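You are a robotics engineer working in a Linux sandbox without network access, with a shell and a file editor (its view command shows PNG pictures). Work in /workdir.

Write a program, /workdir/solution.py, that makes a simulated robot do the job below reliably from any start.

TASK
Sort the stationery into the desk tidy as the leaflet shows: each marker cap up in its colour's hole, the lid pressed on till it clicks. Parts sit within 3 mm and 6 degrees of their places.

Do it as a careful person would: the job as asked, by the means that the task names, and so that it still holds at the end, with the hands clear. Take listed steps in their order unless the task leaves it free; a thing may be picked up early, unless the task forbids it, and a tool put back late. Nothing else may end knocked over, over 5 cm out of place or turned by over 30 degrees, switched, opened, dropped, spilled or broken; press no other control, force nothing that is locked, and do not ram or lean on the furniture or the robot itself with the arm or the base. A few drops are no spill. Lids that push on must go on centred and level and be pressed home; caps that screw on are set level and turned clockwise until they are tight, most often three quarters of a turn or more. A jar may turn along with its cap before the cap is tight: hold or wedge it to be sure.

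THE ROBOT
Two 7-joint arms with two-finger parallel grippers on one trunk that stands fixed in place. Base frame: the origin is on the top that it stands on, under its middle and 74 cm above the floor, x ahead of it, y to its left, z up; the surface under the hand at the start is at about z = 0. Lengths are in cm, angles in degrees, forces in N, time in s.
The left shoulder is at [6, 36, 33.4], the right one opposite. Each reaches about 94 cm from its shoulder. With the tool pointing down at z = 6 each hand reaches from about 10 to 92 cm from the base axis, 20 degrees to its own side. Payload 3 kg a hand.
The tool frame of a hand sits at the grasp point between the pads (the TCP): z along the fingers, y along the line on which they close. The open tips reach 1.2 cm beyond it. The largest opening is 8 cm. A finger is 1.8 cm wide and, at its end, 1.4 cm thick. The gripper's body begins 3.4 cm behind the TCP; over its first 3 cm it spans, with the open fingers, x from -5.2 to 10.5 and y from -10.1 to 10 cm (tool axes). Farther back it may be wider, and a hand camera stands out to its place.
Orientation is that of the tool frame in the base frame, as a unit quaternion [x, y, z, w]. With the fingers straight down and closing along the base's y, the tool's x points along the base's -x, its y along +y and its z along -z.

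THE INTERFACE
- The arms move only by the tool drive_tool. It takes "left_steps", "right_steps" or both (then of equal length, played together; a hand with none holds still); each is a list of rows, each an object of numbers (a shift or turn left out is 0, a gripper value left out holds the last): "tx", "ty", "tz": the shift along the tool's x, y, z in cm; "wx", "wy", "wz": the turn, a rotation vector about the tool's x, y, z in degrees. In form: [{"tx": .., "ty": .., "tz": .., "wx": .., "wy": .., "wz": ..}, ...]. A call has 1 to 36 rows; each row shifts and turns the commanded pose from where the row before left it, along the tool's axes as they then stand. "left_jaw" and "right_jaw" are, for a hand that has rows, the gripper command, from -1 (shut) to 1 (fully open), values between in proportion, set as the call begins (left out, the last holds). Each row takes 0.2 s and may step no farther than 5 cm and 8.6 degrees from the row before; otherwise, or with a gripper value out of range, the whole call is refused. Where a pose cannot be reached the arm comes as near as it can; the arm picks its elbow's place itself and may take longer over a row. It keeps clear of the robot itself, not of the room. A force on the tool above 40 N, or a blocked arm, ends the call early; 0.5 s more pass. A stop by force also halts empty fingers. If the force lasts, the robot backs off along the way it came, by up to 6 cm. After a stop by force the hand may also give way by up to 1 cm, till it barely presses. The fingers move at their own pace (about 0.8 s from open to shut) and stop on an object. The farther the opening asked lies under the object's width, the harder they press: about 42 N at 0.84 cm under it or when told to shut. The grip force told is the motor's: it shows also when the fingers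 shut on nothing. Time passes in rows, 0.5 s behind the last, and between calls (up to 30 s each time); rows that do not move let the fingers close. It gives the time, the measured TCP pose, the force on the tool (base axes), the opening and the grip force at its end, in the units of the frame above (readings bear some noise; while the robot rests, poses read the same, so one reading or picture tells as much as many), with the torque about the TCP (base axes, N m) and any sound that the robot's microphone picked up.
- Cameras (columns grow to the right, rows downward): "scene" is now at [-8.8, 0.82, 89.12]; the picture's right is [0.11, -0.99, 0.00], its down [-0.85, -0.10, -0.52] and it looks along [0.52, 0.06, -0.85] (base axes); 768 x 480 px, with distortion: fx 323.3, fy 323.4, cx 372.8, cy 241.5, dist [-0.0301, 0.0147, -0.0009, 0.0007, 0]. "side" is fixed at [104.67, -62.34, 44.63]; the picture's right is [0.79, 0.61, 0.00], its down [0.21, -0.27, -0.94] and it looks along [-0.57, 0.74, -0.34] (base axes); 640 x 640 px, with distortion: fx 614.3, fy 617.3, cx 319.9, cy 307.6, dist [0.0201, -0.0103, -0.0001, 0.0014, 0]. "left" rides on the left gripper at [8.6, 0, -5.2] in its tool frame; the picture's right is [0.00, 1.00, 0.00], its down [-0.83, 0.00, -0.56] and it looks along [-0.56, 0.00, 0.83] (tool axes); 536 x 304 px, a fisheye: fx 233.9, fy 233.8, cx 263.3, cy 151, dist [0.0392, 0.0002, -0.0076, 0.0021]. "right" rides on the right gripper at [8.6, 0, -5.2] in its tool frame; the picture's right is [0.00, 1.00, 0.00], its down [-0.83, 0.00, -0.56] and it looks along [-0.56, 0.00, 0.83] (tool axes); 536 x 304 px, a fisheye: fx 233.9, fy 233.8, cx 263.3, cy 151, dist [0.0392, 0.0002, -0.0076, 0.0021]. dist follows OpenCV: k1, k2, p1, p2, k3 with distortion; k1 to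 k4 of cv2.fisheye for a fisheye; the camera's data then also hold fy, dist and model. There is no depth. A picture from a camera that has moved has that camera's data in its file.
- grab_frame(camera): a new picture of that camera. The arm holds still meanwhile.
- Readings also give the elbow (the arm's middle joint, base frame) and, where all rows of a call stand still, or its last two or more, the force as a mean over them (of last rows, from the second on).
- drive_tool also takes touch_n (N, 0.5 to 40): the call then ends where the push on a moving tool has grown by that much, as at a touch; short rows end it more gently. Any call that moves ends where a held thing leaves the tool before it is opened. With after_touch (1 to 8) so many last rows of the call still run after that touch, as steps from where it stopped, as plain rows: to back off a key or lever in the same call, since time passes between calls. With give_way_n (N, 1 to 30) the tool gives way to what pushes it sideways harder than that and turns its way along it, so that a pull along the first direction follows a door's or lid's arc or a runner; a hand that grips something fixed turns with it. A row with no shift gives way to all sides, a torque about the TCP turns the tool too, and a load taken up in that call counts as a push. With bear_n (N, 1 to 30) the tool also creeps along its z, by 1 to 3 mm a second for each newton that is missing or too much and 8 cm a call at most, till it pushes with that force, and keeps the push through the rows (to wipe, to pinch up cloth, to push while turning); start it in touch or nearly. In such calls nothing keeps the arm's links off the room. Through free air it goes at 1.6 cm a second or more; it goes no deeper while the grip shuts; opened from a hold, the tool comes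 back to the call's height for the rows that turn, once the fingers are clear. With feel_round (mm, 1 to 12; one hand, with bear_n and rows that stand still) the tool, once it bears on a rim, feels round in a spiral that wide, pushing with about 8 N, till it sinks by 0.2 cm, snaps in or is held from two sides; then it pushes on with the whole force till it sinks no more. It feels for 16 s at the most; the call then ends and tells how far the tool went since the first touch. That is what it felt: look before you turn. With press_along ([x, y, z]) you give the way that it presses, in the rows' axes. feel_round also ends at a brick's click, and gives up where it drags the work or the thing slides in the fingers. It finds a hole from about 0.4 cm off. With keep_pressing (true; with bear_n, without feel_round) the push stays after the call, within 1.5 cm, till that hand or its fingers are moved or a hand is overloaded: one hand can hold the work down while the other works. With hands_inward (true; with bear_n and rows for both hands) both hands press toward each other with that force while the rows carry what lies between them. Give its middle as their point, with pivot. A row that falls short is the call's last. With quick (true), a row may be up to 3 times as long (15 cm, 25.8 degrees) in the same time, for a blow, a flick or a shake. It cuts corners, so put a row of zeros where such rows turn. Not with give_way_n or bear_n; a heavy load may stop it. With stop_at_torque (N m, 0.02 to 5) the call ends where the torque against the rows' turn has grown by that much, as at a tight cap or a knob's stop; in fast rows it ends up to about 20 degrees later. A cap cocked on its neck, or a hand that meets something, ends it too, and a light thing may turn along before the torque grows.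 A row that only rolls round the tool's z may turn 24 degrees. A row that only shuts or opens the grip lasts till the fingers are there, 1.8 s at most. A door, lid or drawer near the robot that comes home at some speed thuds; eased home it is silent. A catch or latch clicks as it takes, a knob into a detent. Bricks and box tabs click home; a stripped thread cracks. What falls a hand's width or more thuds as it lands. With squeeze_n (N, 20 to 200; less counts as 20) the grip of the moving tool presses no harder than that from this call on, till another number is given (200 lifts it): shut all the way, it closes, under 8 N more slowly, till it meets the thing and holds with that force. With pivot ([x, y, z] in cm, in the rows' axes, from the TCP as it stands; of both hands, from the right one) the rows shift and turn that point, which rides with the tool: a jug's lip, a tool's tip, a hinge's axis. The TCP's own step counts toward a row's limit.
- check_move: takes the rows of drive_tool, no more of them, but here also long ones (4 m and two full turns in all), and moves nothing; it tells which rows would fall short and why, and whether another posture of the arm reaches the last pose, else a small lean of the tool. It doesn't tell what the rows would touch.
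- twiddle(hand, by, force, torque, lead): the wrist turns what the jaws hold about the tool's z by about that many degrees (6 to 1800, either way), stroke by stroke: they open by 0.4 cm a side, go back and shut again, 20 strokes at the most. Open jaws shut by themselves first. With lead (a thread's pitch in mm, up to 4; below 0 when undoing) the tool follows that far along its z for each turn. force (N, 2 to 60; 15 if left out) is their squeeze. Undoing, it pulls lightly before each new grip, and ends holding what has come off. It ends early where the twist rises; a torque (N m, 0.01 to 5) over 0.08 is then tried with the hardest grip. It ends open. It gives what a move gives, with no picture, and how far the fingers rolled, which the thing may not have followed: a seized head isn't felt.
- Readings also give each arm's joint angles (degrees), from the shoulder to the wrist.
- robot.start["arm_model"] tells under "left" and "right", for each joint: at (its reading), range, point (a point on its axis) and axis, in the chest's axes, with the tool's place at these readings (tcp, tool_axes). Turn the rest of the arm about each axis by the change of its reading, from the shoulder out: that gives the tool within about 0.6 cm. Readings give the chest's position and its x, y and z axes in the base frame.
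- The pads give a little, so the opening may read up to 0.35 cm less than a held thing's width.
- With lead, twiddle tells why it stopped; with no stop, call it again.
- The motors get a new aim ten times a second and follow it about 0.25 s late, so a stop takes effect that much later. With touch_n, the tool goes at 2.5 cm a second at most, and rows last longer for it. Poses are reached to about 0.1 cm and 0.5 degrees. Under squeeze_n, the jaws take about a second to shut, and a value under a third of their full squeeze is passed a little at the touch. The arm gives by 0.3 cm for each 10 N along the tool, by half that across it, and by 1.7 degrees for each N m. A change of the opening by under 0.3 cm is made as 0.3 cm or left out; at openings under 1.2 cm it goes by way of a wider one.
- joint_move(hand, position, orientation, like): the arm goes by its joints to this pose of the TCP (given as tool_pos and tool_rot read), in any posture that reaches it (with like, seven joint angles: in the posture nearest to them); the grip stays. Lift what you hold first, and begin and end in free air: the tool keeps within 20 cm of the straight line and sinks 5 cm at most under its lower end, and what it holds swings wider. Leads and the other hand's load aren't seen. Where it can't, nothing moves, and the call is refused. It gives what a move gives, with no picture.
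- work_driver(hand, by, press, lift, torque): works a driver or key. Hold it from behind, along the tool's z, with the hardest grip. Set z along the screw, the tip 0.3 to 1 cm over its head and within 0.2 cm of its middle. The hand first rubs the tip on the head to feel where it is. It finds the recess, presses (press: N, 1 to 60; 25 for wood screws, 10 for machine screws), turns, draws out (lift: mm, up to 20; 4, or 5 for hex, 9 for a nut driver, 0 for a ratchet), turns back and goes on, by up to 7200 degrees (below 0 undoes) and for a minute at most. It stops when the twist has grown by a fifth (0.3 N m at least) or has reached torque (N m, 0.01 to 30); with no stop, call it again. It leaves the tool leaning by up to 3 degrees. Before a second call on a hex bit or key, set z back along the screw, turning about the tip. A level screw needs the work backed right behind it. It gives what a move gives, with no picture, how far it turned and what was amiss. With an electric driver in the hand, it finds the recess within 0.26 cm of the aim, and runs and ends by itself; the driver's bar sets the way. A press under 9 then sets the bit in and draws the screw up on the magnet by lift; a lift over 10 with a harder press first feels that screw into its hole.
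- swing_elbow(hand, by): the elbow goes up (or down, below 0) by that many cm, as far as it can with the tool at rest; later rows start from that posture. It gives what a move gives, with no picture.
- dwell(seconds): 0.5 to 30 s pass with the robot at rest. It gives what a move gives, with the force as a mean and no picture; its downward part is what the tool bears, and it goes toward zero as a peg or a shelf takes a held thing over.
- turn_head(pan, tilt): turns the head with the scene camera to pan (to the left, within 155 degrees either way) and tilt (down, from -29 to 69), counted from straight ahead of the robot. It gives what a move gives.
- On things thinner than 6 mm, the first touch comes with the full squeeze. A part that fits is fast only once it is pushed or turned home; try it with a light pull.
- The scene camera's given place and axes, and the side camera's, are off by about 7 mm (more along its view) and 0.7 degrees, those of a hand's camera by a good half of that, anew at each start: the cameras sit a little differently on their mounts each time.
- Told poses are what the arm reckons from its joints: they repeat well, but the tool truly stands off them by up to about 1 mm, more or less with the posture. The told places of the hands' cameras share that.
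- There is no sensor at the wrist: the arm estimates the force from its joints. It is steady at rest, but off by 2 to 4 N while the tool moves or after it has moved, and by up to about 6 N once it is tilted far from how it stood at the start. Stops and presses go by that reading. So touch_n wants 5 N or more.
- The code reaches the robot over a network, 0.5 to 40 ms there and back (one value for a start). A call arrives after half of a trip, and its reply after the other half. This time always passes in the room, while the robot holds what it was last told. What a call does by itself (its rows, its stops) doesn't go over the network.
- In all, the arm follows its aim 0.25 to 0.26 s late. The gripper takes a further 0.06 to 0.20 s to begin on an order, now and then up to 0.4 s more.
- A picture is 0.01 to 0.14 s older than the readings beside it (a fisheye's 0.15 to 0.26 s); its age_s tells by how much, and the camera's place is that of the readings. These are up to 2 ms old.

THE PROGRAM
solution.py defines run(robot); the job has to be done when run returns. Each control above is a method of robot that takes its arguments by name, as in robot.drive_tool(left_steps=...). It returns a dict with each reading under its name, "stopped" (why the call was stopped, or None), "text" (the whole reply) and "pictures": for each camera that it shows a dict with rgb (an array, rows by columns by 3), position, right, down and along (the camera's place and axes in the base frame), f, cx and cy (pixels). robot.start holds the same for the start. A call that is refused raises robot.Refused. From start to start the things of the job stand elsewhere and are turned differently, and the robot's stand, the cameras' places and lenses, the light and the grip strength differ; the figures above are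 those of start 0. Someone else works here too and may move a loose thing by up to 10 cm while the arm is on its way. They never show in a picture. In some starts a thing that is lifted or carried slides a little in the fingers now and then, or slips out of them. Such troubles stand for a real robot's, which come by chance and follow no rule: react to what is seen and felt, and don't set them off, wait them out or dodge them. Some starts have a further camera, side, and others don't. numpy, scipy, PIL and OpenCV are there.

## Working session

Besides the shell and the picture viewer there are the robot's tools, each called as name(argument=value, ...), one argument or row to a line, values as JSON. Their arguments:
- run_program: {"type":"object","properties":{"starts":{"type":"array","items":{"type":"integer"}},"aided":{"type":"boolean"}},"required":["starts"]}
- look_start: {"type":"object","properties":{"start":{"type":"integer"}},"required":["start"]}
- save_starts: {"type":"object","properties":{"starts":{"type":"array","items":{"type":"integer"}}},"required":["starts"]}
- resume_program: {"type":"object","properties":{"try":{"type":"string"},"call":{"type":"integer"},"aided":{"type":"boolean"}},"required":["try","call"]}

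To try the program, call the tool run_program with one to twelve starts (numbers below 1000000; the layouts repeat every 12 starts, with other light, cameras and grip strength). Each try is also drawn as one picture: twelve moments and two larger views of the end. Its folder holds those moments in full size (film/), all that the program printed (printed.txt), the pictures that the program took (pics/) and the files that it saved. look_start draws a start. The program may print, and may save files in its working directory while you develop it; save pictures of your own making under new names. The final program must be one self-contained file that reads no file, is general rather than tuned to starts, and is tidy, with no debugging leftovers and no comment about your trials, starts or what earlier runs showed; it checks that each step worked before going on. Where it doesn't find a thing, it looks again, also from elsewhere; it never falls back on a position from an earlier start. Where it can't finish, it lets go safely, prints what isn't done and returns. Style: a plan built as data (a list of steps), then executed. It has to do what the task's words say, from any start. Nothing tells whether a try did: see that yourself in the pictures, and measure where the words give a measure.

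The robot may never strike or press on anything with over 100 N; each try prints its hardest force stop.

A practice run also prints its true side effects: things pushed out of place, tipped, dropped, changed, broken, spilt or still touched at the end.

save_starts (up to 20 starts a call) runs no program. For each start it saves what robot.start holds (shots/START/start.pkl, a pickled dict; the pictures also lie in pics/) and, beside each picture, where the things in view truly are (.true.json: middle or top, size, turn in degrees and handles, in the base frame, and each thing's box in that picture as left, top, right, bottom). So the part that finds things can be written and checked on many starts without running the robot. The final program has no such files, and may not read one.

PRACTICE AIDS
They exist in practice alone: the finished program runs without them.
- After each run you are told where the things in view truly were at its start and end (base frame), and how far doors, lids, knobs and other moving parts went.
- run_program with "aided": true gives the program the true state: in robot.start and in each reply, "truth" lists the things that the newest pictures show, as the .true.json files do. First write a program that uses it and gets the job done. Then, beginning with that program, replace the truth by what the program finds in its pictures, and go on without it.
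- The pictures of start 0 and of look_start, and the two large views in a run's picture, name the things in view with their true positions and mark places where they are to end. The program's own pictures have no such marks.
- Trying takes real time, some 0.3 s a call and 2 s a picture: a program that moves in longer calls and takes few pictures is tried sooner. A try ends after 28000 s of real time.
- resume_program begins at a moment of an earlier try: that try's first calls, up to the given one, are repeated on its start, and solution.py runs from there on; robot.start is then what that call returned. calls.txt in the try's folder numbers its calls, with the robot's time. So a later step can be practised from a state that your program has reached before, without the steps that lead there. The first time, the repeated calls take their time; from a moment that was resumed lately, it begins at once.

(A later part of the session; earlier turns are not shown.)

```bash
cd /workdir && wc -l src/*.py dev/wrap.py && cat src/00_head.py src/10_geometry.py src/20_shapes.py
```

```text
   14 src/00_head.py
  100 src/10_geometry.py
  213 src/20_shapes.py
  444 src/25_vision.py
   73 src/30_chain.py
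   89 src/35_hand.py
   62 src/40_plan.py
  396 src/50_job.py
   81 dev/wrap.py
 1472 total
"""Sort the stationery into the desk tidy, in the order of the leaflet.

The hands' cameras find each thing by fitting a model of its edges and colours. Every step of PLAN is looked at,
picked up, lined up over its place, set down and looked at again; what isn't right is done over.
"""
import functools
import itertools
from dataclasses import dataclass

import cv2
import numpy as np
from scipy.optimize import linear_sum_assignment
from scipy.spatial.transform import Rotation


# ---------------------------------------------------------------- geometry (cm, degrees)

X, Y, Z = np.eye(3)


def unit(v):
    v = np.asarray(v, float)
    return v / (np.linalg.norm(v, axis=-1, keepdims=True) + 1e-12)


def shift(x=0.0, y=0.0, z=0.0):
    T = np.eye(4)
    T[:3, 3] = x, y, z
    return T


def turn(axis, degrees):
    T = np.eye(4)
    T[:3, :3] = cv2.Rodrigues(np.radians(degrees) * np.asarray(axis, float))[0]
    return T


DOWN = turn(Y, 180)


def frame(rotation, position):
    T = np.eye(4)
    T[:3, :3], T[:3, 3] = rotation, position
    return T


def inverse(T):
    return frame(T[:3, :3].T, -T[:3, :3].T @ T[:3, 3])


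def apply(T, points):
    return np.asarray(points, float) @ T[:3, :3].T + T[:3, 3]


def rotation_vector(R):
    return Rotation.from_matrix(R[:3, :3]).as_rotvec()


def from_twist(twist):
    return frame(cv2.Rodrigues(np.array(twist[3:], float))[0], twist[:3])


def to_twist(T):
    return np.r_[T[:3, 3], rotation_vector(T)]


def gap(A, B):
    """Distance and angle between two poses."""
    twist = to_twist(inverse(A) @ B)
    return np.linalg.norm(twist[:3]), np.degrees(np.linalg.norm(twist[3:]))


def blend(A, B, share):
    twist = to_twist(inverse(A) @ B)
    return A @ from_twist(twist * share)


def heading(T):
    return np.degrees(np.arctan2(T[1, 0], T[0, 0]))


def lean(T):
    return np.degrees(np.arccos(np.clip(T[2, 2], -1, 1)))


def box(x, y, z):
    """A box as (middle, half size); each extent is a pair, or a half size about zero."""
    span = np.array([(-e, e) if np.isscalar(e) else sorted(e) for e in (x, y, z)], float)
    return np.array([span.mean(1), (span[:, 1] - span[:, 0]) / 2])


def hidden(eye, points, boxes):
    """Which points lie behind one of the boxes, seen from the eye (all in the boxes' frame)."""
    way = points - eye
    way = np.where(np.abs(way) < 1e-9, 1e-9, way)[:, None]
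    a = (boxes[:, 0] - boxes[:, 1] - eye) / way
    b = (boxes[:, 0] + boxes[:, 1] - eye) / way
    enter, leave = np.minimum(a, b).max(2), np.maximum(a, b).min(2)
    return ((enter < leave) & (leave > 0) & (enter < 1)).any(1)


def box_distance(points, boxes):
    """Signed distance of each point from the nearest box."""
    q = np.abs(points[:, None] - boxes[:, 0]) - boxes[:, 1]
    return (np.linalg.norm(np.maximum(q, 0), axis=2) + np.minimum(q.max(2), 0)).min(1)


def box_edges(boxes, step=0.9):
    """Points along the edges of boxes."""
    points = []
    for (middle, half), axis, signs in itertools.product(boxes, range(3), itertools.product((1, -1), repeat=2)):
        along = np.linspace(-1, 1, 2 + int(2 * half[axis] / step))
        points.append(middle + half * np.roll(np.c_[along, np.tile(signs, (len(along), 1))], axis, 1))
    return np.unique(np.vstack(points).round(3), axis=0)
# ---------------------------------------------------------------- what the things look like

CONVEX, OUTLINE, CONCAVE, FLAT, SIDE, BAND = range(6)
SIGNS = list(itertools.product((1, -1), repeat=2))
COLOURS = ["wood", "brown", "paper", "frost", "white", "black", "pink", "lime", "red", "green", "blue"]


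class Shape:
    """The edges, coloured spots and boxes of one kind of thing. Its origin is the middle of its foot."""

    def __init__(self, turns, boxes, hides_itself=False, rests=(shift(),)):
        self.turns, self.hides_itself, self.rests = turns, hides_itself, rests
        self.spins = [turn(Z, 360 / turns * k) for k in range(turns)]
        self.boxes = np.array(boxes)
        self.hull = box_edges(self.boxes)
        low, high = self.hull.min(0), self.hull.max(0)
        self.middle, self.half = (low + high) / 2, (high - low) / 2
        self.edges, self.spots = np.zeros((0, 20)), np.zeros((0, 7))

    def edge(self, point, way, one, other, kind, radius=0.0):
        """A point of an edge between two faces, each given as (normal, step across the face)."""
        self.edges = np.vstack([self.edges, np.r_[point, unit(way), unit(one[0]), one[1], unit(other[0]), other[1], kind, radius]])

    def line(self, a, b, one, other, kind=CONVEX, trim=0.3, radius=0.0):
        a, way = np.array(a, float), np.subtract(b, a)
        length = np.linalg.norm(way)
        count = max(1, int((length - 2 * trim) / max(0.35, length / 30)))
        for along in trim + (np.arange(count) + 0.5) / count * (length - 2 * trim):
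            self.edge(a + way * along / length, way, one, other, kind, radius)

    def rim(self, x, half_x, half_y, z, top, side, kind=CONVEX, out=1, up=1, trim=0.3):
        """A level rectangle of edges, between a face that looks up or down and walls that look out or in."""
        sense = 1 if kind == CONCAVE else -1
        for way, across, along in ((X, half_x, half_y), (-X, half_x, half_y), (Y, half_y, half_x), (-Y, half_y, half_x)):
            middle, half = np.array([x, 0, z]) + way * across, np.cross(Z, way) * along
            faces = (Z * up, sense * out * way * top), (out * way, sense * up * Z * side)
            self.line(middle - half, middle + half, *faces, kind, min(trim, 0.8 * along))

    def uprights(self, half_x, half_y, low, high, kind=CONVEX):
        for a, b in SIGNS:
            faces = (a * X, -2 * b * half_y * Y), (b * Y, -2 * a * half_x * X)
            self.line([a * half_x, b * half_y, low], [a * half_x, b * half_y, high], *faces, kind)

    def block(self, half_x, half_y, low, high, top=9.0):
        self.rim(0, half_x, half_y, high, min(top, 2 * half_x, 2 * half_y), high - low)
        self.rim(0, half_x, half_y, low, 2 * min(half_x, half_y), high - low, up=-1)
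        if high - low > 1:
            self.uprights(half_x, half_y, low, high)

    def paint(self, colour, xs, ys, zs, normal=Z):
        for point in itertools.product(xs, ys, zs):
            self.spots = np.vstack([self.spots, np.r_[point, normal, COLOURS.index(colour)]])


def walls(x, y, z, inner_x, inner_y):
    """Four boxes round an opening; all extents are pairs."""
    return [box((x[0], inner_x[0]), y, z), box((inner_x[1], x[1]), y, z),
            box(inner_x, (y[0], inner_y[0]), z), box(inner_x, (inner_y[1], y[1]), z)]


def base_shape():
    boxes = walls((-17, -6.5), (-6, 6), (1, 1.8), (-15.7, -7.9), (-3.9, 3.9))
    boxes += walls((-6.5, 17), (-6, 6), (1, 1.8), (-5.1, 15.5), (-4.7, 4.7))
    shape = Shape(1, boxes + [box(17, 6, (0, 1))], hides_itself=True)
    shape.block(17, 6, 0, 1.8, top=1.2)
    for x, half_x, half_y in ((-11.8, 3.9, 3.9), (5.2, 10.3, 4.7)):
        shape.rim(x, half_x, half_y, 1.8, 1.2, 0.8, out=-1)
        shape.rim(x, half_x, half_y, 1.0, 5, 0.8, CONCAVE, out=-1)
    shape.paint("wood", np.linspace(-15, 15, 7), (-5.3, 5.3), [1.8])
    return shape


def pot_shape():
    boxes = walls((-3.75, 3.75), (-3.75, 3.75), (0, 9), (-3.5, 3.5), (-3.5, 3.5)) + [box(3.5, 3.5, (0, 0.4))]
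    shape = Shape(4, boxes, hides_itself=True)
    shape.rim(0, 3.78, 3.78, 8.93, 7, 9, OUTLINE, trim=0.7)
    shape.rim(0, 3.73, 3.73, 0, 7, 9, OUTLINE, up=-1, trim=0.7)
    shape.rim(0, 3.48, 3.48, 8.93, 0.3, 9, out=-1, trim=0.7)
    shape.uprights(3.68, 3.68, 0.5, 8.3, OUTLINE)
    shape.paint("black", (-2, 0, 2), (-2, 0, 2), [0.5])
    shape.paint("black", (-3.5, 3.5), (-3.5, 3.5), (3, 6, 8.5), 0 * Z)
    return shape


HOLES = {"black": (-1.8, 1.8), "blue": (1.8, 1.8), "red": (-1.8, -1.8), "green": (1.8, -1.8)}


def grid_shape():
    shape = Shape(1, [box(3.9, 3.9, (2.2, 2.58)), box(3.25, 3.25, (0, 2.2)), box(0.46, 0.46, (2.58, 4.35))], hides_itself=True)
    shape.block(3.9, 3.9, 2.2, 2.58)
    shape.rim(0, 3.25, 3.25, 0, 6, 2, up=-1, trim=0.8)
    for colour, (x, y) in HOLES.items():
        for count, angle in enumerate(np.radians(np.arange(0, 360, 22.5))):
            out = np.array([np.cos(angle), np.sin(angle), 0])
            for radius, inside, outside in ((1.5, 0.48, 0.5), (1.02, 1.0, 0.48)):
                shape.edge([x, y, 2.58] + radius * out, np.cross(Z, out), (Z, -inside * out), (Z, outside * out), FLAT)
            if count % 2:
                shape.paint(colour, [x + 1.26 * out[0]], [y + 1.26 * out[1]], [2.6])
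    for x, y in ((3.4, 3.4), (3.2, 0), (0, 3.2)):
        shape.paint("white", {x, -x}, {y, -y}, [2.6])
    return shape


def marker_shape(colour):
    boxes = [box(x, y, (0, 13.5)) for x, y in ((0.81, 0.3), (0.6, 0.6), (0.3, 0.81))]
    shape = Shape(16, boxes, rests=[shift(z=0.85) @ turn(X, -90) @ shift(z=-6.75)])
    free = (Z, Z), (Z, Z)
    for radius in (0.84, -0.84):
        shape.line(0.5 * Z, 12.8 * Z, *free, SIDE, radius=radius)
    for (z, radius, up), angle in itertools.product(((13.49, 0.68, Z), (0.07, 0.62, -Z)), np.radians(np.arange(0, 360, 22.5))):
        out = np.array([np.cos(angle), np.sin(angle), 0])
        shape.edge(z * Z + radius * out, np.cross(Z, out), (up, -out), (out, -up), OUTLINE)
    for z, side in itertools.product((1.19, 4.03, 6.62, 9.25), np.linspace(-0.55, 0.55, 6)):
        shape.edge(z * Z, Z, *free, BAND, side)
    for out in (X, Y, -X, -Y):
        shape.paint(colour, [0.7 * out[0]], [0.7 * out[1]], (5.0, 5.3, 5.6, 10.2, 10.8, 11.4, 12.0, 12.6), out)
        shape.paint("white", [0.7 * out[0]], [0.7 * out[1]], (2.2, 2.6, 3.0, 7.6, 7.9, 8.3), out)
    shape.paint(colour, (-0.2, 0.2), (-0.2, 0.2), [13.5])
    return shape


def case_shape():
    boxes = walls((-10.2, 10.2), (-4.6, 4.6), (0, 4.6), (-9.95, 9.95), (-4.35, 4.35)) + [box(9.95, 4.35, (0, 0.4))]
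    shape = Shape(2, boxes)
    shape.rim(0, 10.21, 4.6, 4.55, 9, 4, OUTLINE, trim=1.2)
    shape.rim(0, 10.19, 4.57, 0, 9, 4, OUTLINE, up=-1, trim=1.2)
    shape.paint("frost", np.linspace(-9, 9, 7), (-3.5, 0, 3.5), [2.3], 0 * Z)
    return shape


def lid_shape():
    shape = Shape(2, [box(10.55, 4.95, (0, 1.1)), box(3, 0.71, (1.1, 2.8))])
    shape.rim(0, 10.58, 4.97, 0.95, 9, 9, OUTLINE, trim=1.3)
    shape.rim(0, 10.58, 4.97, 0, 9, 9, OUTLINE, up=-1, trim=1.3)
    shape.rim(0, 3, 0.71, 2.69, 1.4, 1.5, OUTLINE, trim=0.6)
    shape.rim(0, 3, 0.71, 1.16, 1.4, 1.5, OUTLINE, up=-1, trim=0.6)
    shape.paint("frost", np.linspace(-9.5, 9.5, 7), (-3.8, 3.8), [1.1])
    return shape


def divider_shape():
    """A plate, of which the part that stands out of the holder is described."""
    shape = Shape(2, [box(0.1, 4.25, (0, 3.9))], rests=[shift(z=0.5), shift(z=0.1) @ turn(Y, 90) @ shift(z=-1.95)])
    shape.rim(0, 0.11, 4.24, 3.86, 3, 3, OUTLINE)
    for a, b in SIGNS:
        shape.line([0.11 * a, 4.24 * b, 1.3], [0.11 * a, 4.24 * b, 3.8], (a * X, -3 * b * Y), (b * Y, -3 * a * X), OUTLINE, 0.1)
    shape.paint("black", [0], (-3.5, -1.7, 0, 1.7, 3.5), (1.8, 2.5, 3.2), 0 * Z)
    return shape


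def memo_shape():
    shape = Shape(2, [box(2.55, 3.8, (0, 1.7))])
    shape.block(2.56, 3.81, 0, 1.69)
    shape.paint("pink", (-1.9, 0, 1.9), np.linspace(-3.1, 3.1, 5), [1.7])
    return shape


def clip_shape(colour):
    """A foldback clip as it lies: the wedge toward -y, the wires toward +y."""
    shape = Shape(1, [box(2.05, (-3.55, -0.95), (0, 1.6)), box(1.0, (-0.95, 3.55), (0, 0.7))])
    ridge, lip, heel = np.array([0, -3.46, 1.65]), np.array([0, -0.92, 0.74]), np.array([0, -3.58, 0])
    slope, half = np.cross(X, lip - ridge), 2.07 * X
    shape.line(ridge - half, ridge + half, (slope, lip - ridge), (-Y, heel - ridge))
    shape.line(heel - half, heel + half, (-Z, 2 * Y), (-Y, ridge - heel))
    shape.line(lip - half, lip + half, (slope, ridge - lip), (-Z, -2 * Y))
    for side in (1, -1):
        shape.line(ridge + side * half, lip + side * half, (slope, -side * 4 * X), (side * X, -0.7 * Z))
        shape.line(ridge + side * half, heel + side * half, (-Y, -side * 4 * X), (side * X, 1.5 * Y))
        wire = [(0.92, -0.9, 0.6), (0.4, 1.45, 0.4), (0.97, 2.6, 0.3), (0.85, 3.15, 0.25), (0.0, 3.5, 0.2)]
        for a, b in zip(wire, wire[1:]):
            shape.line(np.multiply(a, (side, 1, 1)), np.multiply(b, (side, 1, 1)), (Z, 9 * (X + Y)), (Z, -9 * (X + Y)), FLAT, 0.0)
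    for y, z in ((-2.9, 1.45), (-2.2, 1.2), (-1.5, 0.95)):
        shape.paint(colour, (-1.5, -0.5, 0.5, 1.5), [y], [z], 0 * Z)
    return shape


def leaflet_shape():
    """The sheet on its stand, facing +x when upright, with the frames of its print."""
    shape = Shape(1, [box((-3, 0), 21, (0, 29.7))], rests=[shift(z=-0.6) @ turn(Y, -30)])
    for left, right, low, high in ((-21, 21, 0, 29.7), (-10.1, 10.1, 9.7, 18.5), (5.55, 19.4, 2.2, 7.0)):
        corners = [(0, left, low), (0, right, low), (0, right, high), (0, left, high)]
        for a, b in zip(corners, corners[1:] + corners[:1]):
            across = 3 * unit(np.cross(X, np.subtract(b, a)))
            shape.line(a, b, (X, across), (X, -across), FLAT)
    shape.paint("paper", [0], (-20.5, -9, 3, 13, 20.5), (1.4, 8.5), X)
    shape.paint("brown", [0], (6, 7, 8.5, 9.7), (2.6, 6.6), X)
    return shape


SHAPES = {
    "base": base_shape(), "case": case_shape(), "lid": lid_shape(),
    "pot": pot_shape(), "grid": grid_shape(),
    "first memo block": memo_shape(), "second memo block": memo_shape(),
    **{colour + " marker": marker_shape(colour) for colour in HOLES},
    "pink clip": clip_shape("pink"), "green clip": clip_shape("lime"),
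    "first divider": divider_shape(), "second divider": divider_shape(),
    "leaflet": leaflet_shape(), "holder": Shape(2, [box(3.4, 5, (0, 1.6))]),
}


def hand_boxes(opening):
    """The gripper in its tool frame: fingers, body and camera."""
    boxes = [box(3.2, 10.2, (-10, -3.4)), box((-5.3, -3), 2.2, (-8.2, -4.2)), box(5, 5, (-24, -10)),
             box((3, 11), 1.6, (-8.6, -3.9))]
    for side in (1, -1):
        for inner, outer, z in ((0, 1.4, (-0.9, 1.2)), (0.1, 2.0, (-1.6, -0.9)), (0.3, 2.6, (-3.4, -1.6))):
            boxes.append(box(0.95, (side * (opening / 2 + inner), side * (opening / 2 + outer)), z))
    return np.array(boxes)


@functools.cache
def hand_body(opening):
    return hand_boxes(opening), box_edges(hand_boxes(opening))
```

```bash
cd /workdir && cat src/25_vision.py
```

```text
# ---------------------------------------------------------------- pictures

BOARD, WALL = 0.9, 70.0
BENCH = (20, -45), (82, 68)
LANDMARKS = ("base", "case", "lid", "grid", "first memo block", "second memo block", "red marker", "green marker", "blue marker")
SURE = 0.6
SHADE = (-0.07, 0.08, -0.24)
LOOKS = {  # middle and spread of log(red / green), log(blue / green) and log(brightness), taken against the wood
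    "wood": ((0.03, -0.07, -0.1), (0.05, 0.07, 0.25)), "paper": ((-0.08, 0.2, 0.25), (0.05, 0.05, 0.2)),
    "brown": ((0.2, -0.2, -0.55), (0.08, 0.12, 0.25)),
    "frost": ((-0.2, 0.27, 0.24), (0.045, 0.04, 0.12)), "white": ((-0.16, 0.23, 0.45), (0.05, 0.04, 0.16)),
    "black": ((-0.15, 0.22, -1.15), (0.1, 0.12, 0.3)), "pink": ((0.3, 0.28, 0.1), (0.05, 0.04, 0.25)),
    "lime": ((-0.27, -0.37, -0.2), (0.05, 0.06, 0.25)), "red": ((0.75, 0.16, -0.3), (0.15, 0.07, 0.25)),
    "green": ((-0.8, -0.15, -0.35), (0.16, 0.1, 0.25)), "blue": ((-0.38, 0.88, -0.25), (0.1, 0.14, 0.25)),
}


class View:
    """One picture of a hand's camera. The camera stands at told @ hand.mount @ offset."""

    def __init__(self, picture, hand):
        self.hand, self.tool = hand, hand.pose
        axes = Rotation.from_matrix(np.transpose([picture["right"], picture["down"], picture["along"]]))
        self.told, self.offset = frame(axes.as_matrix(), picture["position"]), np.eye(4)
        self.focal, self.centre = np.array([picture["f"], picture["fy"]]), np.array([picture["cx"], picture["cy"]])
        self.bend = np.r_[picture["dist"][3::-1], 1]
        image = cv2.GaussianBlur(np.asarray(picture["rgb"], np.float32), (0, 0), 0.6)
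        height, width = image.shape[:2]
        self.open = cv2.circle(np.zeros((height, width), np.uint8), (width // 2, height // 2), int(0.47 * width), 1, -1)
        cv2.rectangle(self.open, (0, 0), (width - 1, height - 1), 0, 7)
        lens = inverse(self.tool) @ self.told @ hand.mount
        pixels = np.dstack(np.meshgrid(np.arange(1, width, 2), np.arange(1, height, 2)))
        parts = hand_boxes(hand.opening)[[0, 4, 5, 6, 7, 8, 9]] + [[0], [0.15]]
        covered = hidden(lens[:3, 3], apply(lens, 30 * self.rays(pixels.reshape(-1, 2))), parts).reshape(pixels.shape[:2])
        self.open *= cv2.resize(1 - covered.astype(np.uint8), (width, height), interpolation=cv2.INTER_NEAREST)
        red, green, blue = np.log(image + 8).transpose(2, 0, 1)
        self.tints = np.dstack([red - green, blue - green, (red + green + blue) / 3])
        warm, pale = self.tints[..., 0], self.tints[..., 1]
        woody = (warm > -0.1) & (warm < 0.4) & (pale < -0.1) & (pale > -0.8) & (green > 3.6)
        self.tints -= np.median(self.tints[woody], axis=0) if woody.sum() > 1000 else (0.15, -0.35, 4.7)
        self.image = image * 110 / np.median(image[woody] if woody.sum() > 1000 else image)

    @property
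    def camera(self):
        return self.told @ self.hand.mount @ self.offset

    @property
    def drift(self):
        """Takes a pose in the room to the pose that the arm has to be told, near where it stood."""
        return self.told @ self.hand.mount @ inverse(self.camera)

    def nudge(self, twist):
        self.offset = self.offset @ from_twist(twist)

    def project(self, points):
        radius = np.hypot(points[..., 0], points[..., 1]) + 1e-9
        angle = np.minimum(np.arctan2(radius, points[..., 2]), 1.4)
        return points[..., :2] * (angle * np.polyval(self.bend, angle ** 2) / radius)[..., None] * self.focal + self.centre

    def rays(self, pixels):
        flat, angles = (pixels - self.centre) / self.focal, np.linspace(0, 1.4, 50)
        angle = np.interp(np.linalg.norm(flat, axis=1), angles * np.polyval(self.bend, angles ** 2), angles)
        return np.c_[unit(flat) * np.sin(angle)[:, None], np.cos(angle)]

    def shows(self, pixels):
        return sample(self.open, pixels) > 0


def sample(image, pixels):
    if not pixels.size:
        return np.zeros(pixels.shape[:-1] + image.shape[2:])
    flat = pixels.reshape(len(pixels), -1, 2).astype(np.float32)
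    values = cv2.remap(image, flat[..., 0], flat[..., 1], cv2.INTER_LINEAR, borderMode=cv2.BORDER_REPLICATE)
    return values.reshape(pixels.shape[:-1] + image.shape[2:])


def likeness(tints, colour):
    """How well tints fit a colour, in the light or in shade, from 0 to 1."""
    middle, scatter = np.array(LOOKS[colour], np.float32)
    off, shade = (tints - middle) / scatter, np.float32(SHADE) / scatter
    return np.exp(-np.maximum((off ** 2).sum(-1) - (off @ shade) ** 2 / (1 + shade @ shade) - 4, 0) / 8)


def facing_edges(shape, eye):
    """The edges of a shape that an eye (in the shape's frame) faces: points, ways, steps across both faces."""
    point, way, one, across_one, other, across_other = (shape.edges[:, i:i + 3] for i in range(0, 18, 3))
    kind, radius = shape.edges[:, 18], shape.edges[:, 19:]
    ray = unit(eye - point)
    sees_one, sees_other = (ray * one).sum(1) > 0, (ray * other).sum(1) > 0
    keep = np.select([kind == CONVEX, kind == OUTLINE, kind >= SIDE], [sees_one | sees_other, sees_one != sees_other, True],
                     sees_one & sees_other)
    keep &= np.abs((ray * way).sum(1)) < 0.94
    aside = unit(np.cross(way, ray))
    out = np.cross(aside, way) * np.sqrt(np.maximum(1 - radius ** 2, 0)) + aside * radius
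    band = (kind == BAND)[:, None]
    point = point + np.where(band, 0.84 * out, aside * radius)
    way = np.where(band, np.cross(way, out), way)
    plain = (sees_one & sees_other & (kind < SIDE))[:, None]
    return point[keep], way[keep], np.where(plain, [across_one, across_other], np.nan)[:, keep]


class Thing:
    """A thing in the room: it has a pose, or a grip (its pose in the tool frame) while a hand holds it."""

    def __init__(self, name):
        self.name, self.shape = name, SHAPES[name]
        self.pose = self.parent = self.hand = self.grip = self.first_grip = self.origin = None

    @property
    def middle(self):
        return apply(self.pose, self.shape.middle)

    def seen_from(self, view):
        if self.hand:
            tool = view.tool if self.hand is view.hand else self.hand.pose
            return inverse(view.told @ view.hand.mount) @ tool @ self.grip
        return inverse(view.camera) @ self.pose

    def pivot(self):
        """The frame in which it is nudged, seen from the thing: the tool's, or level through its middle."""
        return inverse(self.grip) if self.hand else inverse(self.pose) @ shift(*self.middle)

    def nudge(self, twist):
        if self.hand:
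            self.grip = from_twist(twist) @ self.grip
        else:
            self.pose = shift(*self.middle) @ from_twist(twist) @ shift(*-self.middle) @ self.pose


def spread(across, up, tilt, yaw):
    return np.r_[across, across, up, np.radians([tilt, tilt, yaw])]


JITTER = spread(0.05, 0.05, 0.08, 0.08)
LEVEL = spread(0.35, 0.005, 0.05, 3)
FREE = spread(0.35, 0.25, 4, 3)


class Sight:
    """The edges of one thing in one picture, and how strong the picture's edges are to either side of each."""

    def __init__(self, view, thing, others, reach):
        self.view, self.thing, self.others = view, thing, others
        self.pose = thing.seen_from(view)
        point, way, across = facing_edges(thing.shape, inverse(self.pose)[:3, 3])
        pixel = view.project(apply(self.pose, point))
        along = unit(view.project(apply(self.pose, point + 0.05 * way)) - pixel)
        normal = along[:, ::-1] * (-1, 1)
        widths = ((view.project(apply(self.pose, point + across)) - pixel) * normal).sum(2)
        keep = self.in_sight(point) & ~(np.abs(widths) < 2.5).any(0)
        self.point, self.pixel, self.normal, along = point[keep], pixel[keep], normal[keep], along[keep]
        self.count = len(self.point)
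        if self.count:
            seen = apply(self.pose, self.point)
            self.slope = np.stack([((view.project(seen + 1e-3 * axis) - self.pixel) * self.normal).sum(1) / 1e-3
                                   for axis in np.eye(3)], 1)
            steps = np.arange(-reach - 1, reach + 1.1, 0.5)
            strip = (self.pixel[:, None, None] + steps[:, None, None] * self.normal[:, None, None]
                     + np.arange(-2, 3)[:, None] * along[:, None, None])
            profile = sample(view.image, strip).mean(2)
            self.steps, self.strength = steps[2:-2], np.linalg.norm(profile[:, 4:] - profile[:, :-4], axis=2) / 2

    def in_sight(self, points):
        seen = apply(self.pose, points)
        keep = self.view.shows(self.view.project(seen)) & (np.linalg.norm(seen, axis=1) < 50)
        nearer = seen - 0.3 * unit(seen)
        for other in self.others:
            if keep.any() and (other is not self.thing or other.shape.hides_itself):
                back = inverse(other.seen_from(self.view))
                keep[keep] = ~hidden(back[:3, 3], apply(back, nearer[keep]), other.shape.boxes - [[0], [0.07]])
        return keep

    def lever(self, loose):
        """Pixels by which each edge moves for a twist of the thing, or else of the camera."""
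        pivot, sense = (self.thing.pivot(), 1) if loose is self.thing else (inverse(self.pose), -1)
        slope = sense * self.slope @ (self.pose @ pivot)[:3, :3]
        return np.c_[slope, np.cross(apply(inverse(pivot), self.point), slope)]

    def misses(self):
        """How far off the nearest edge of the picture lies for each, and how far that can be trusted."""
        before, at, after = self.strength[:, :-2], self.strength[:, 1:-1], self.strength[:, 2:]
        steps = self.steps[1:-1]
        merit = np.where((at >= before) & (at > after), np.minimum(at, 25) * np.exp(-1.4 * (steps / steps[-1]) ** 2), 0)
        best = np.arange(self.count), merit.argmax(1)
        miss = steps[best[1]] + 0.25 * (before - after)[best] / np.minimum((before - 2 * at + after)[best], -1e-6)
        trust = np.where(merit[best] > 0, np.clip((at[best] - 2) / 8, 0, 1), 0)
        return np.where(trust > 0, miss, 0), trust

    def colours(self):
        """The colour that each spot in sight should have, and how well it has it."""
        spots = self.thing.shape.spots
        facing = (unit(inverse(self.pose)[:3, 3] - spots[:, :3]) * spots[:, 3:6]).sum(1)
        spots = spots[self.in_sight(spots[:, :3]) & ((facing > 0.2) | (facing == 0))]
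        tints = sample(self.view.tints, self.view.project(apply(self.pose, spots[:, :3])))
        return [(spot[6], likeness(tint, COLOURS[int(spot[6])])) for tint, spot in zip(tints, spots)]


class Chart:
    """Pictures laid over each other on level planes, to find things from above."""

    CELL, LEVEL = 0.3, 0.6

    def __init__(self, views, low, high):
        self.views, self.layers = views, {}
        self.places = np.dstack(np.meshgrid(*(np.arange(a, b, self.CELL) for a, b in zip(low, high)), indexing="ij"))

    def layer(self, level, colour):
        """How well each place on a plane fits a colour or, with none, its edges by twice their angle."""
        if (level, colour) not in self.layers:
            points = np.dstack([self.places, np.full(self.places.shape[:2], level * self.LEVEL)])
            total, weights = 0, 0.1
            for view in self.views:
                seen = apply(inverse(view.camera), points)
                pixels = view.project(seen)
                weight = view.shows(pixels) * (30 / np.maximum(np.linalg.norm(seen, axis=2), 22)) ** 4
                if colour:
                    value = likeness(sample(view.tints, pixels), colour)
                else:
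                    along_x, along_y = np.gradient(sample(view.image, pixels), axis=(0, 1))
                    double = ((along_x + 1j * along_y) ** 2).sum(2)
                    value = double / (np.abs(double) + 30)
                total, weights = total + weight * value, weights + weight
            value = total / weights
            self.layers[level, colour] = [cv2.GaussianBlur(part.astype(np.float32), (0, 0), 0.9) for part in (value.real, value.imag)]
        return self.layers[level, colour]

    def candidates(self, shape, rest, count):
        """The likeliest poses of a shape that stands as given, at any place and heading."""
        point, way, _ = facing_edges(shape, apply(inverse(rest), [0, 0, 35]))
        point, way, normals = apply(rest, point), way @ rest[:3, :3].T, shape.spots[:, 3:6]
        spots = shape.spots[normals @ rest[2, :3] >= 0.45 * np.linalg.norm(normals, axis=1)]
        usable = np.flatnonzero((np.abs(way[:, 2]) < 0.9) & (point[:, 2] < 11))
        usable = usable[np.linspace(0, len(usable) - 1, 50).astype(int)]
        reach = np.linalg.norm(point[:, :2], axis=1).max()
        border, size = int(reach / self.CELL) + 8, self.places.shape[:2]
        period = 360 / (shape.turns if lean(rest) < 1 else 1)
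        yaws = np.linspace(0, period, int(period / min(10, 45 / reach)), endpoint=False)
        scores = np.zeros((len(yaws), size[0] + 2 * border, size[1] + 2 * border), np.float32)
        for score, yaw in zip(scores, yaws):
            def add(place, value, share):
                i, j = border - np.rint(place[:2] / self.CELL).astype(int)
                score[i:i + size[0], j:j + size[1]] += np.float32(share) * value

            spin = turn(Z, yaw)
            for place, (x, y, _) in zip(apply(spin, point[usable]), apply(spin, way[usable])):
                double = -complex(x, y) ** 2 / (x * x + y * y) / len(usable)
                for part, share in zip(self.layer(round(place[2] / self.LEVEL), None), (double.real, double.imag)):
                    add(place, part, share)
            for place, spot in zip(apply(spin @ rest, spots[:, :3]), spots):
                add(place, self.layer(round(place[2] / self.LEVEL), COLOURS[int(spot[6])])[0], 0.6 / len(spots))
        scores, found = scores[:, border:-border, border:-border], []
        for _ in range(count):
            k, i, j = np.unravel_index(scores.argmax(), scores.shape)
            found.append((scores[k, i, j], shift(*self.places[i, j]) @ turn(Z, yaws[k]) @ rest))
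            near = np.abs((yaws - yaws[k] + period / 2) % period - period / 2) < 30
            scores[near, max(i - 7, 0):i + 8, max(j - 7, 0):j + 8] = -1
        return found


class Room:
    """Where the things are, as far as the pictures have told."""

    def __init__(self):
        self.things = {name: Thing(name) for name in SHAPES}

    def __getitem__(self, name):
        return self.things[name]

    def known(self):
        return [thing for thing in self.things.values() if thing.hand or thing.pose is not None]

    def sights(self, views, things, reach):
        others = [thing for thing in self.known() if thing.name != "leaflet"]
        return [sight for view in views for thing in things for sight in [Sight(view, thing, others, reach)] if sight.count > 3]

    def support(self, thing, views):
        """The shares of a thing's edges and colours that the pictures bear out, and how many edges they show."""
        sights = self.sights(views, [thing], 3)
        if not sights:
            return 0.0, 0.0, 0
        miss, trust = np.hstack([sight.misses() for sight in sights])
        spots = np.reshape([spot for sight in sights for spot in sight.colours()], (-1, 2))
        colours = [(spots[spots[:, 0] == colour, 1].sum() + 0.6) / ((spots[:, 0] == colour).sum() + 1) for colour in set(spots[:, 0])]
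        return np.mean(np.minimum(2 * trust, 1) / (1 + (miss / 1.2) ** 4)), min(colours, default=0.6), len(miss)

    def catch(self, loose, doubt, views, things):
        """Move a thing or a view to where most edges meet edges of the pictures, up to some two doubts away."""
        sights = self.sights(views, things, 2)
        if not sights:
            return
        swing = np.linalg.norm(np.vstack([sight.lever(loose) for sight in sights]) * doubt, axis=1)
        sights = self.sights(views, things, np.clip(np.ceil(2.5 * np.percentile(swing, 80)), 4, 40))
        lever, steps = np.vstack([sight.lever(loose) for sight in sights]), sights[0].steps
        strength = np.vstack([sight.strength for sight in sights]).astype(np.float32)
        merit = np.maximum(strength - 0.7 * cv2.blur(strength, (15, 1)), 0)
        merit = cv2.GaussianBlur(merit / (merit + 4), (0, 0), sigmaX=1.5, sigmaY=1e-3)
        rows = np.arange(len(lever))[::1 + len(lever) // 400]
        dice = np.random.default_rng(0)
        tries = dice.normal(size=(3000, 6))
        for width in (0.3, 0.2, 0.12, 0.07, 0.04, 0.02):
            column = np.clip(np.rint(2 * ((tries * doubt) @ lever[rows].T - steps[0])), 0, len(steps) - 1).astype(int)
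            score = merit[rows, column].mean(1) - 0.004 * (tries ** 2).sum(1)
            best = tries[np.argsort(-score)[:int(100 * width) + 1]]
            tries = np.vstack([best, np.repeat(best, 1200 // len(best), 0)])
            tries[len(best):] += width * dice.normal(size=tries[len(best):].shape)
        loose.nudge(best[0] * doubt)

    def fit(self, doubts, views, things, reaches=(4, 3, 2)):
        """Fit things, views and cameras (each with how far it may be off) to the pictures' edges, by least squares."""
        columns = {loose: np.arange(6) + 6 * count for count, loose in enumerate(doubts)}
        stiffness = np.hstack(list(doubts.values())) ** -2
        total = np.hstack([to_twist(loose.offset) if loose in views else np.zeros(6) for loose in doubts])
        for reach in reaches:
            matrix, pull = np.diag(stiffness), -stiffness * total
            for sight in self.sights(views, things, reach):
                moving = [sight.thing, sight.view.hand] + ([] if sight.thing.hand else [sight.view])
                moving = [loose for loose in moving if loose in doubts]
                if moving:
                    miss, trust = sight.misses()
                    weight = 3 * trust / (1 + (4 * miss / reach) ** 2) / (1 + sight.count / 100)
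                    lever = np.hstack([sight.lever(loose) for loose in moving])
                    where = np.hstack([columns[loose] for loose in moving])
                    matrix[np.ix_(where, where)] += lever.T @ (lever * weight[:, None])
                    pull[where] += lever.T @ (weight * miss)
            step = np.linalg.solve(matrix, pull)
            total += step
            for loose, where in columns.items():
                loose.nudge(step[where])

    def calibrate(self, views, reaches):
        """Find how the cameras truly sit on the hands, from pictures of the known things."""
        doubts = {thing: spread(0.6, 0.01, 0.05, 2) for thing in self.known()}
        doubts.update({view.hand: spread(0.5, 0.5, 0.5, 0.5) for view in views})
        self.fit({**doubts, **{view: JITTER for view in views}}, views, self.known(), reaches)

    def align(self, view, things, doubt, slack):
        """True the place of one picture's camera on things that stand still."""
        self.catch(view, doubt, [view], things)
        self.fit({view: slack}, [view], things)

    def taken(self, thing):
        """Whether a thing's middle lies where another thing is known to be."""
        for other in self.known():
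            if other is not thing and not other.hand and other.name not in ("holder", "leaflet"):
                outline = other.shape.boxes if other.parent else np.array([[other.shape.middle, other.shape.half]])
                if box_distance(apply(inverse(other.pose), [thing.middle]), outline)[0] < 0.25:
                    return True
        return False

    def merit(self, thing, views):
        """How well the pictures bear out a thing's pose, from 0 to 1."""
        edges, colours, count = self.support(thing, views)
        return edges * min(1.0, colours / 0.6) * count / (count + 3)

    def refine(self, thing, views, doubt):
        """Fit a thing from near where it is taken to be. Tells the merit."""
        self.catch(thing, doubt, views, [thing])
        self.fit({thing: doubt}, views, [thing])
        return self.merit(thing, views)

    def trials(self, thing, chart, stands, doubt):
        """The best fits of a thing on a chart, as (rank, merit, pose): where it is taken to be, and where it seems to be."""
        guesses = sorted((guess for stand in stands for guess in chart.candidates(thing.shape, stand, 6)), key=lambda guess: -guess[0])
        if thing.pose is not None:
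            guesses.insert(0, (guesses[0][0] + 0.1, thing.pose))
        trials = []
        for likelihood, thing.pose in guesses:
            if len(trials) < 3 + len(stands) and not self.taken(thing):
                merit = self.refine(thing, chart.views, doubt)
                if not self.taken(thing):
                    trials.append((merit + 0.5 * likelihood, merit, thing.pose))
        thing.pose = None
        return trials

    def search(self, thing, chart, stands, doubt):
        """Find a thing on a chart. Where it isn't found, its pose is None."""
        _, merit, pose = max(self.trials(thing, chart, stands, doubt), key=lambda trial: trial[0], default=(0, 0, None))
        thing.pose = pose if merit > SURE else None
        return merit > SURE

    def assign(self, things, chart, doubt, least):
        """Find several things that lie on the board, each at a site of its own, so that they fit best all told."""
        for thing in things:
            thing.pose = None
        sites, poses, ranks = [], {}, np.zeros((len(things), 4 * len(things)))
        for row, thing in enumerate(things):
            for rank, merit, pose in self.trials(thing, chart, [shift(z=BOARD) @ thing.shape.rests[0]], doubt):
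                sites.append(apply(pose, thing.shape.middle)[:2])
                column = np.argmax(np.linalg.norm(sites - sites[-1], axis=1) < min(2.4, thing.shape.half[:2].min() + 1))
                if merit > least and rank > ranks[row, column]:
                    ranks[row, column], poses[row, column] = rank, pose
        for row, column in zip(*linear_sum_assignment(-ranks)):
            things[row].pose = poses.get((row, column))

    def rest(self, thing, views, floor=shift(z=BOARD), rests=None, favour=0.07):
        """Where a thing may as well be at rest on a floor as the way it was fitted, take it to be so. Tells the merit."""
        merit, fitted, shape = self.merit(thing, views), thing.pose, thing.shape
        stands = ((inverse(floor) @ fitted @ spin @ inverse(rest), rest) for rest in rests or shape.rests for spin in shape.spins)
        stand, rest = min(stands, key=lambda pair: round(lean(pair[0]), 3))
        if lean(stand) < 14 and abs(stand[2, 3]) < 0.7:
            level = floor @ turn(Z, heading(stand)) @ rest
            thing.pose = shift(*(apply(fitted, shape.middle) - apply(level, shape.middle))[:2]) @ level
            if self.refine(thing, views, LEVEL) < merit - favour:
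                thing.pose = fitted
        return self.merit(thing, views)

    def survey(self, above, aslant):
        """Find the things and true the cameras, from pictures of the whole bench."""
        views = above + aslant
        self.assign([self[name] for name in LANDMARKS], Chart(above, *BENCH), LEVEL, 0.3)
        self.calibrate(above, (8, 6, 4, 3))
        for view in aslant:
            self.align(view, self.known(), spread(0.5, 0.4, 0.3, 0.3), spread(3, 3, 1, 1))
        self.calibrate(views, (4, 4, 4, 3, 3, 2))
        self.assign([thing for thing in self.things.values() if len(thing.shape.edges)], Chart(views, *BENCH), FREE, SURE)
        for thing in self.known():
            self.rest(thing, views)
        self.calibrate(views, (3, 2, 2))
        first, second = self["first divider"].pose, self["second divider"].pose
        if first is not None and second is not None:
            self["holder"].pose = shift(*(first + second)[:2, 3] / 2, BOARD) @ turn(Z, heading(first))

    def clearance(self, tool, opening, load=None, grip=None, skip=()):
        """The least distance from the gripper, with a load if given, to the things of the room."""
        bodies = [(tool, *hand_body(round(opening, 1)))]
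        if load:
            bodies.append((tool @ grip, load.shape.boxes, load.shape.hull))
        least = 5.0
        for pose, boxes, hull in bodies:
            points = apply(pose, hull)
            least = min(least, WALL - points[:, 1].max())
            for thing in self.known():
                if not thing.hand and thing is not load and thing not in skip:
                    inside = apply(inverse(thing.pose), points)
                    near = (np.abs(inside - thing.shape.middle) < thing.shape.half + least + 1).all(1)
                    if near.any():
                        least = min(least, box_distance(inside[near], thing.shape.boxes).min(),
                                    box_distance(apply(inverse(pose) @ thing.pose, thing.shape.hull), boxes).min())
        return least

    def elbow_room(self, points):
        """The least distance from the forearm and the wrist to the board and the things."""
        gaps = [box_distance(apply(inverse(thing.pose), points), thing.shape.boxes).min() for thing in self.known() if not thing.hand]
        return min(gaps + [points[:, 2].min() - BOARD, WALL - points[:, 1].max()]) - 6.5
```

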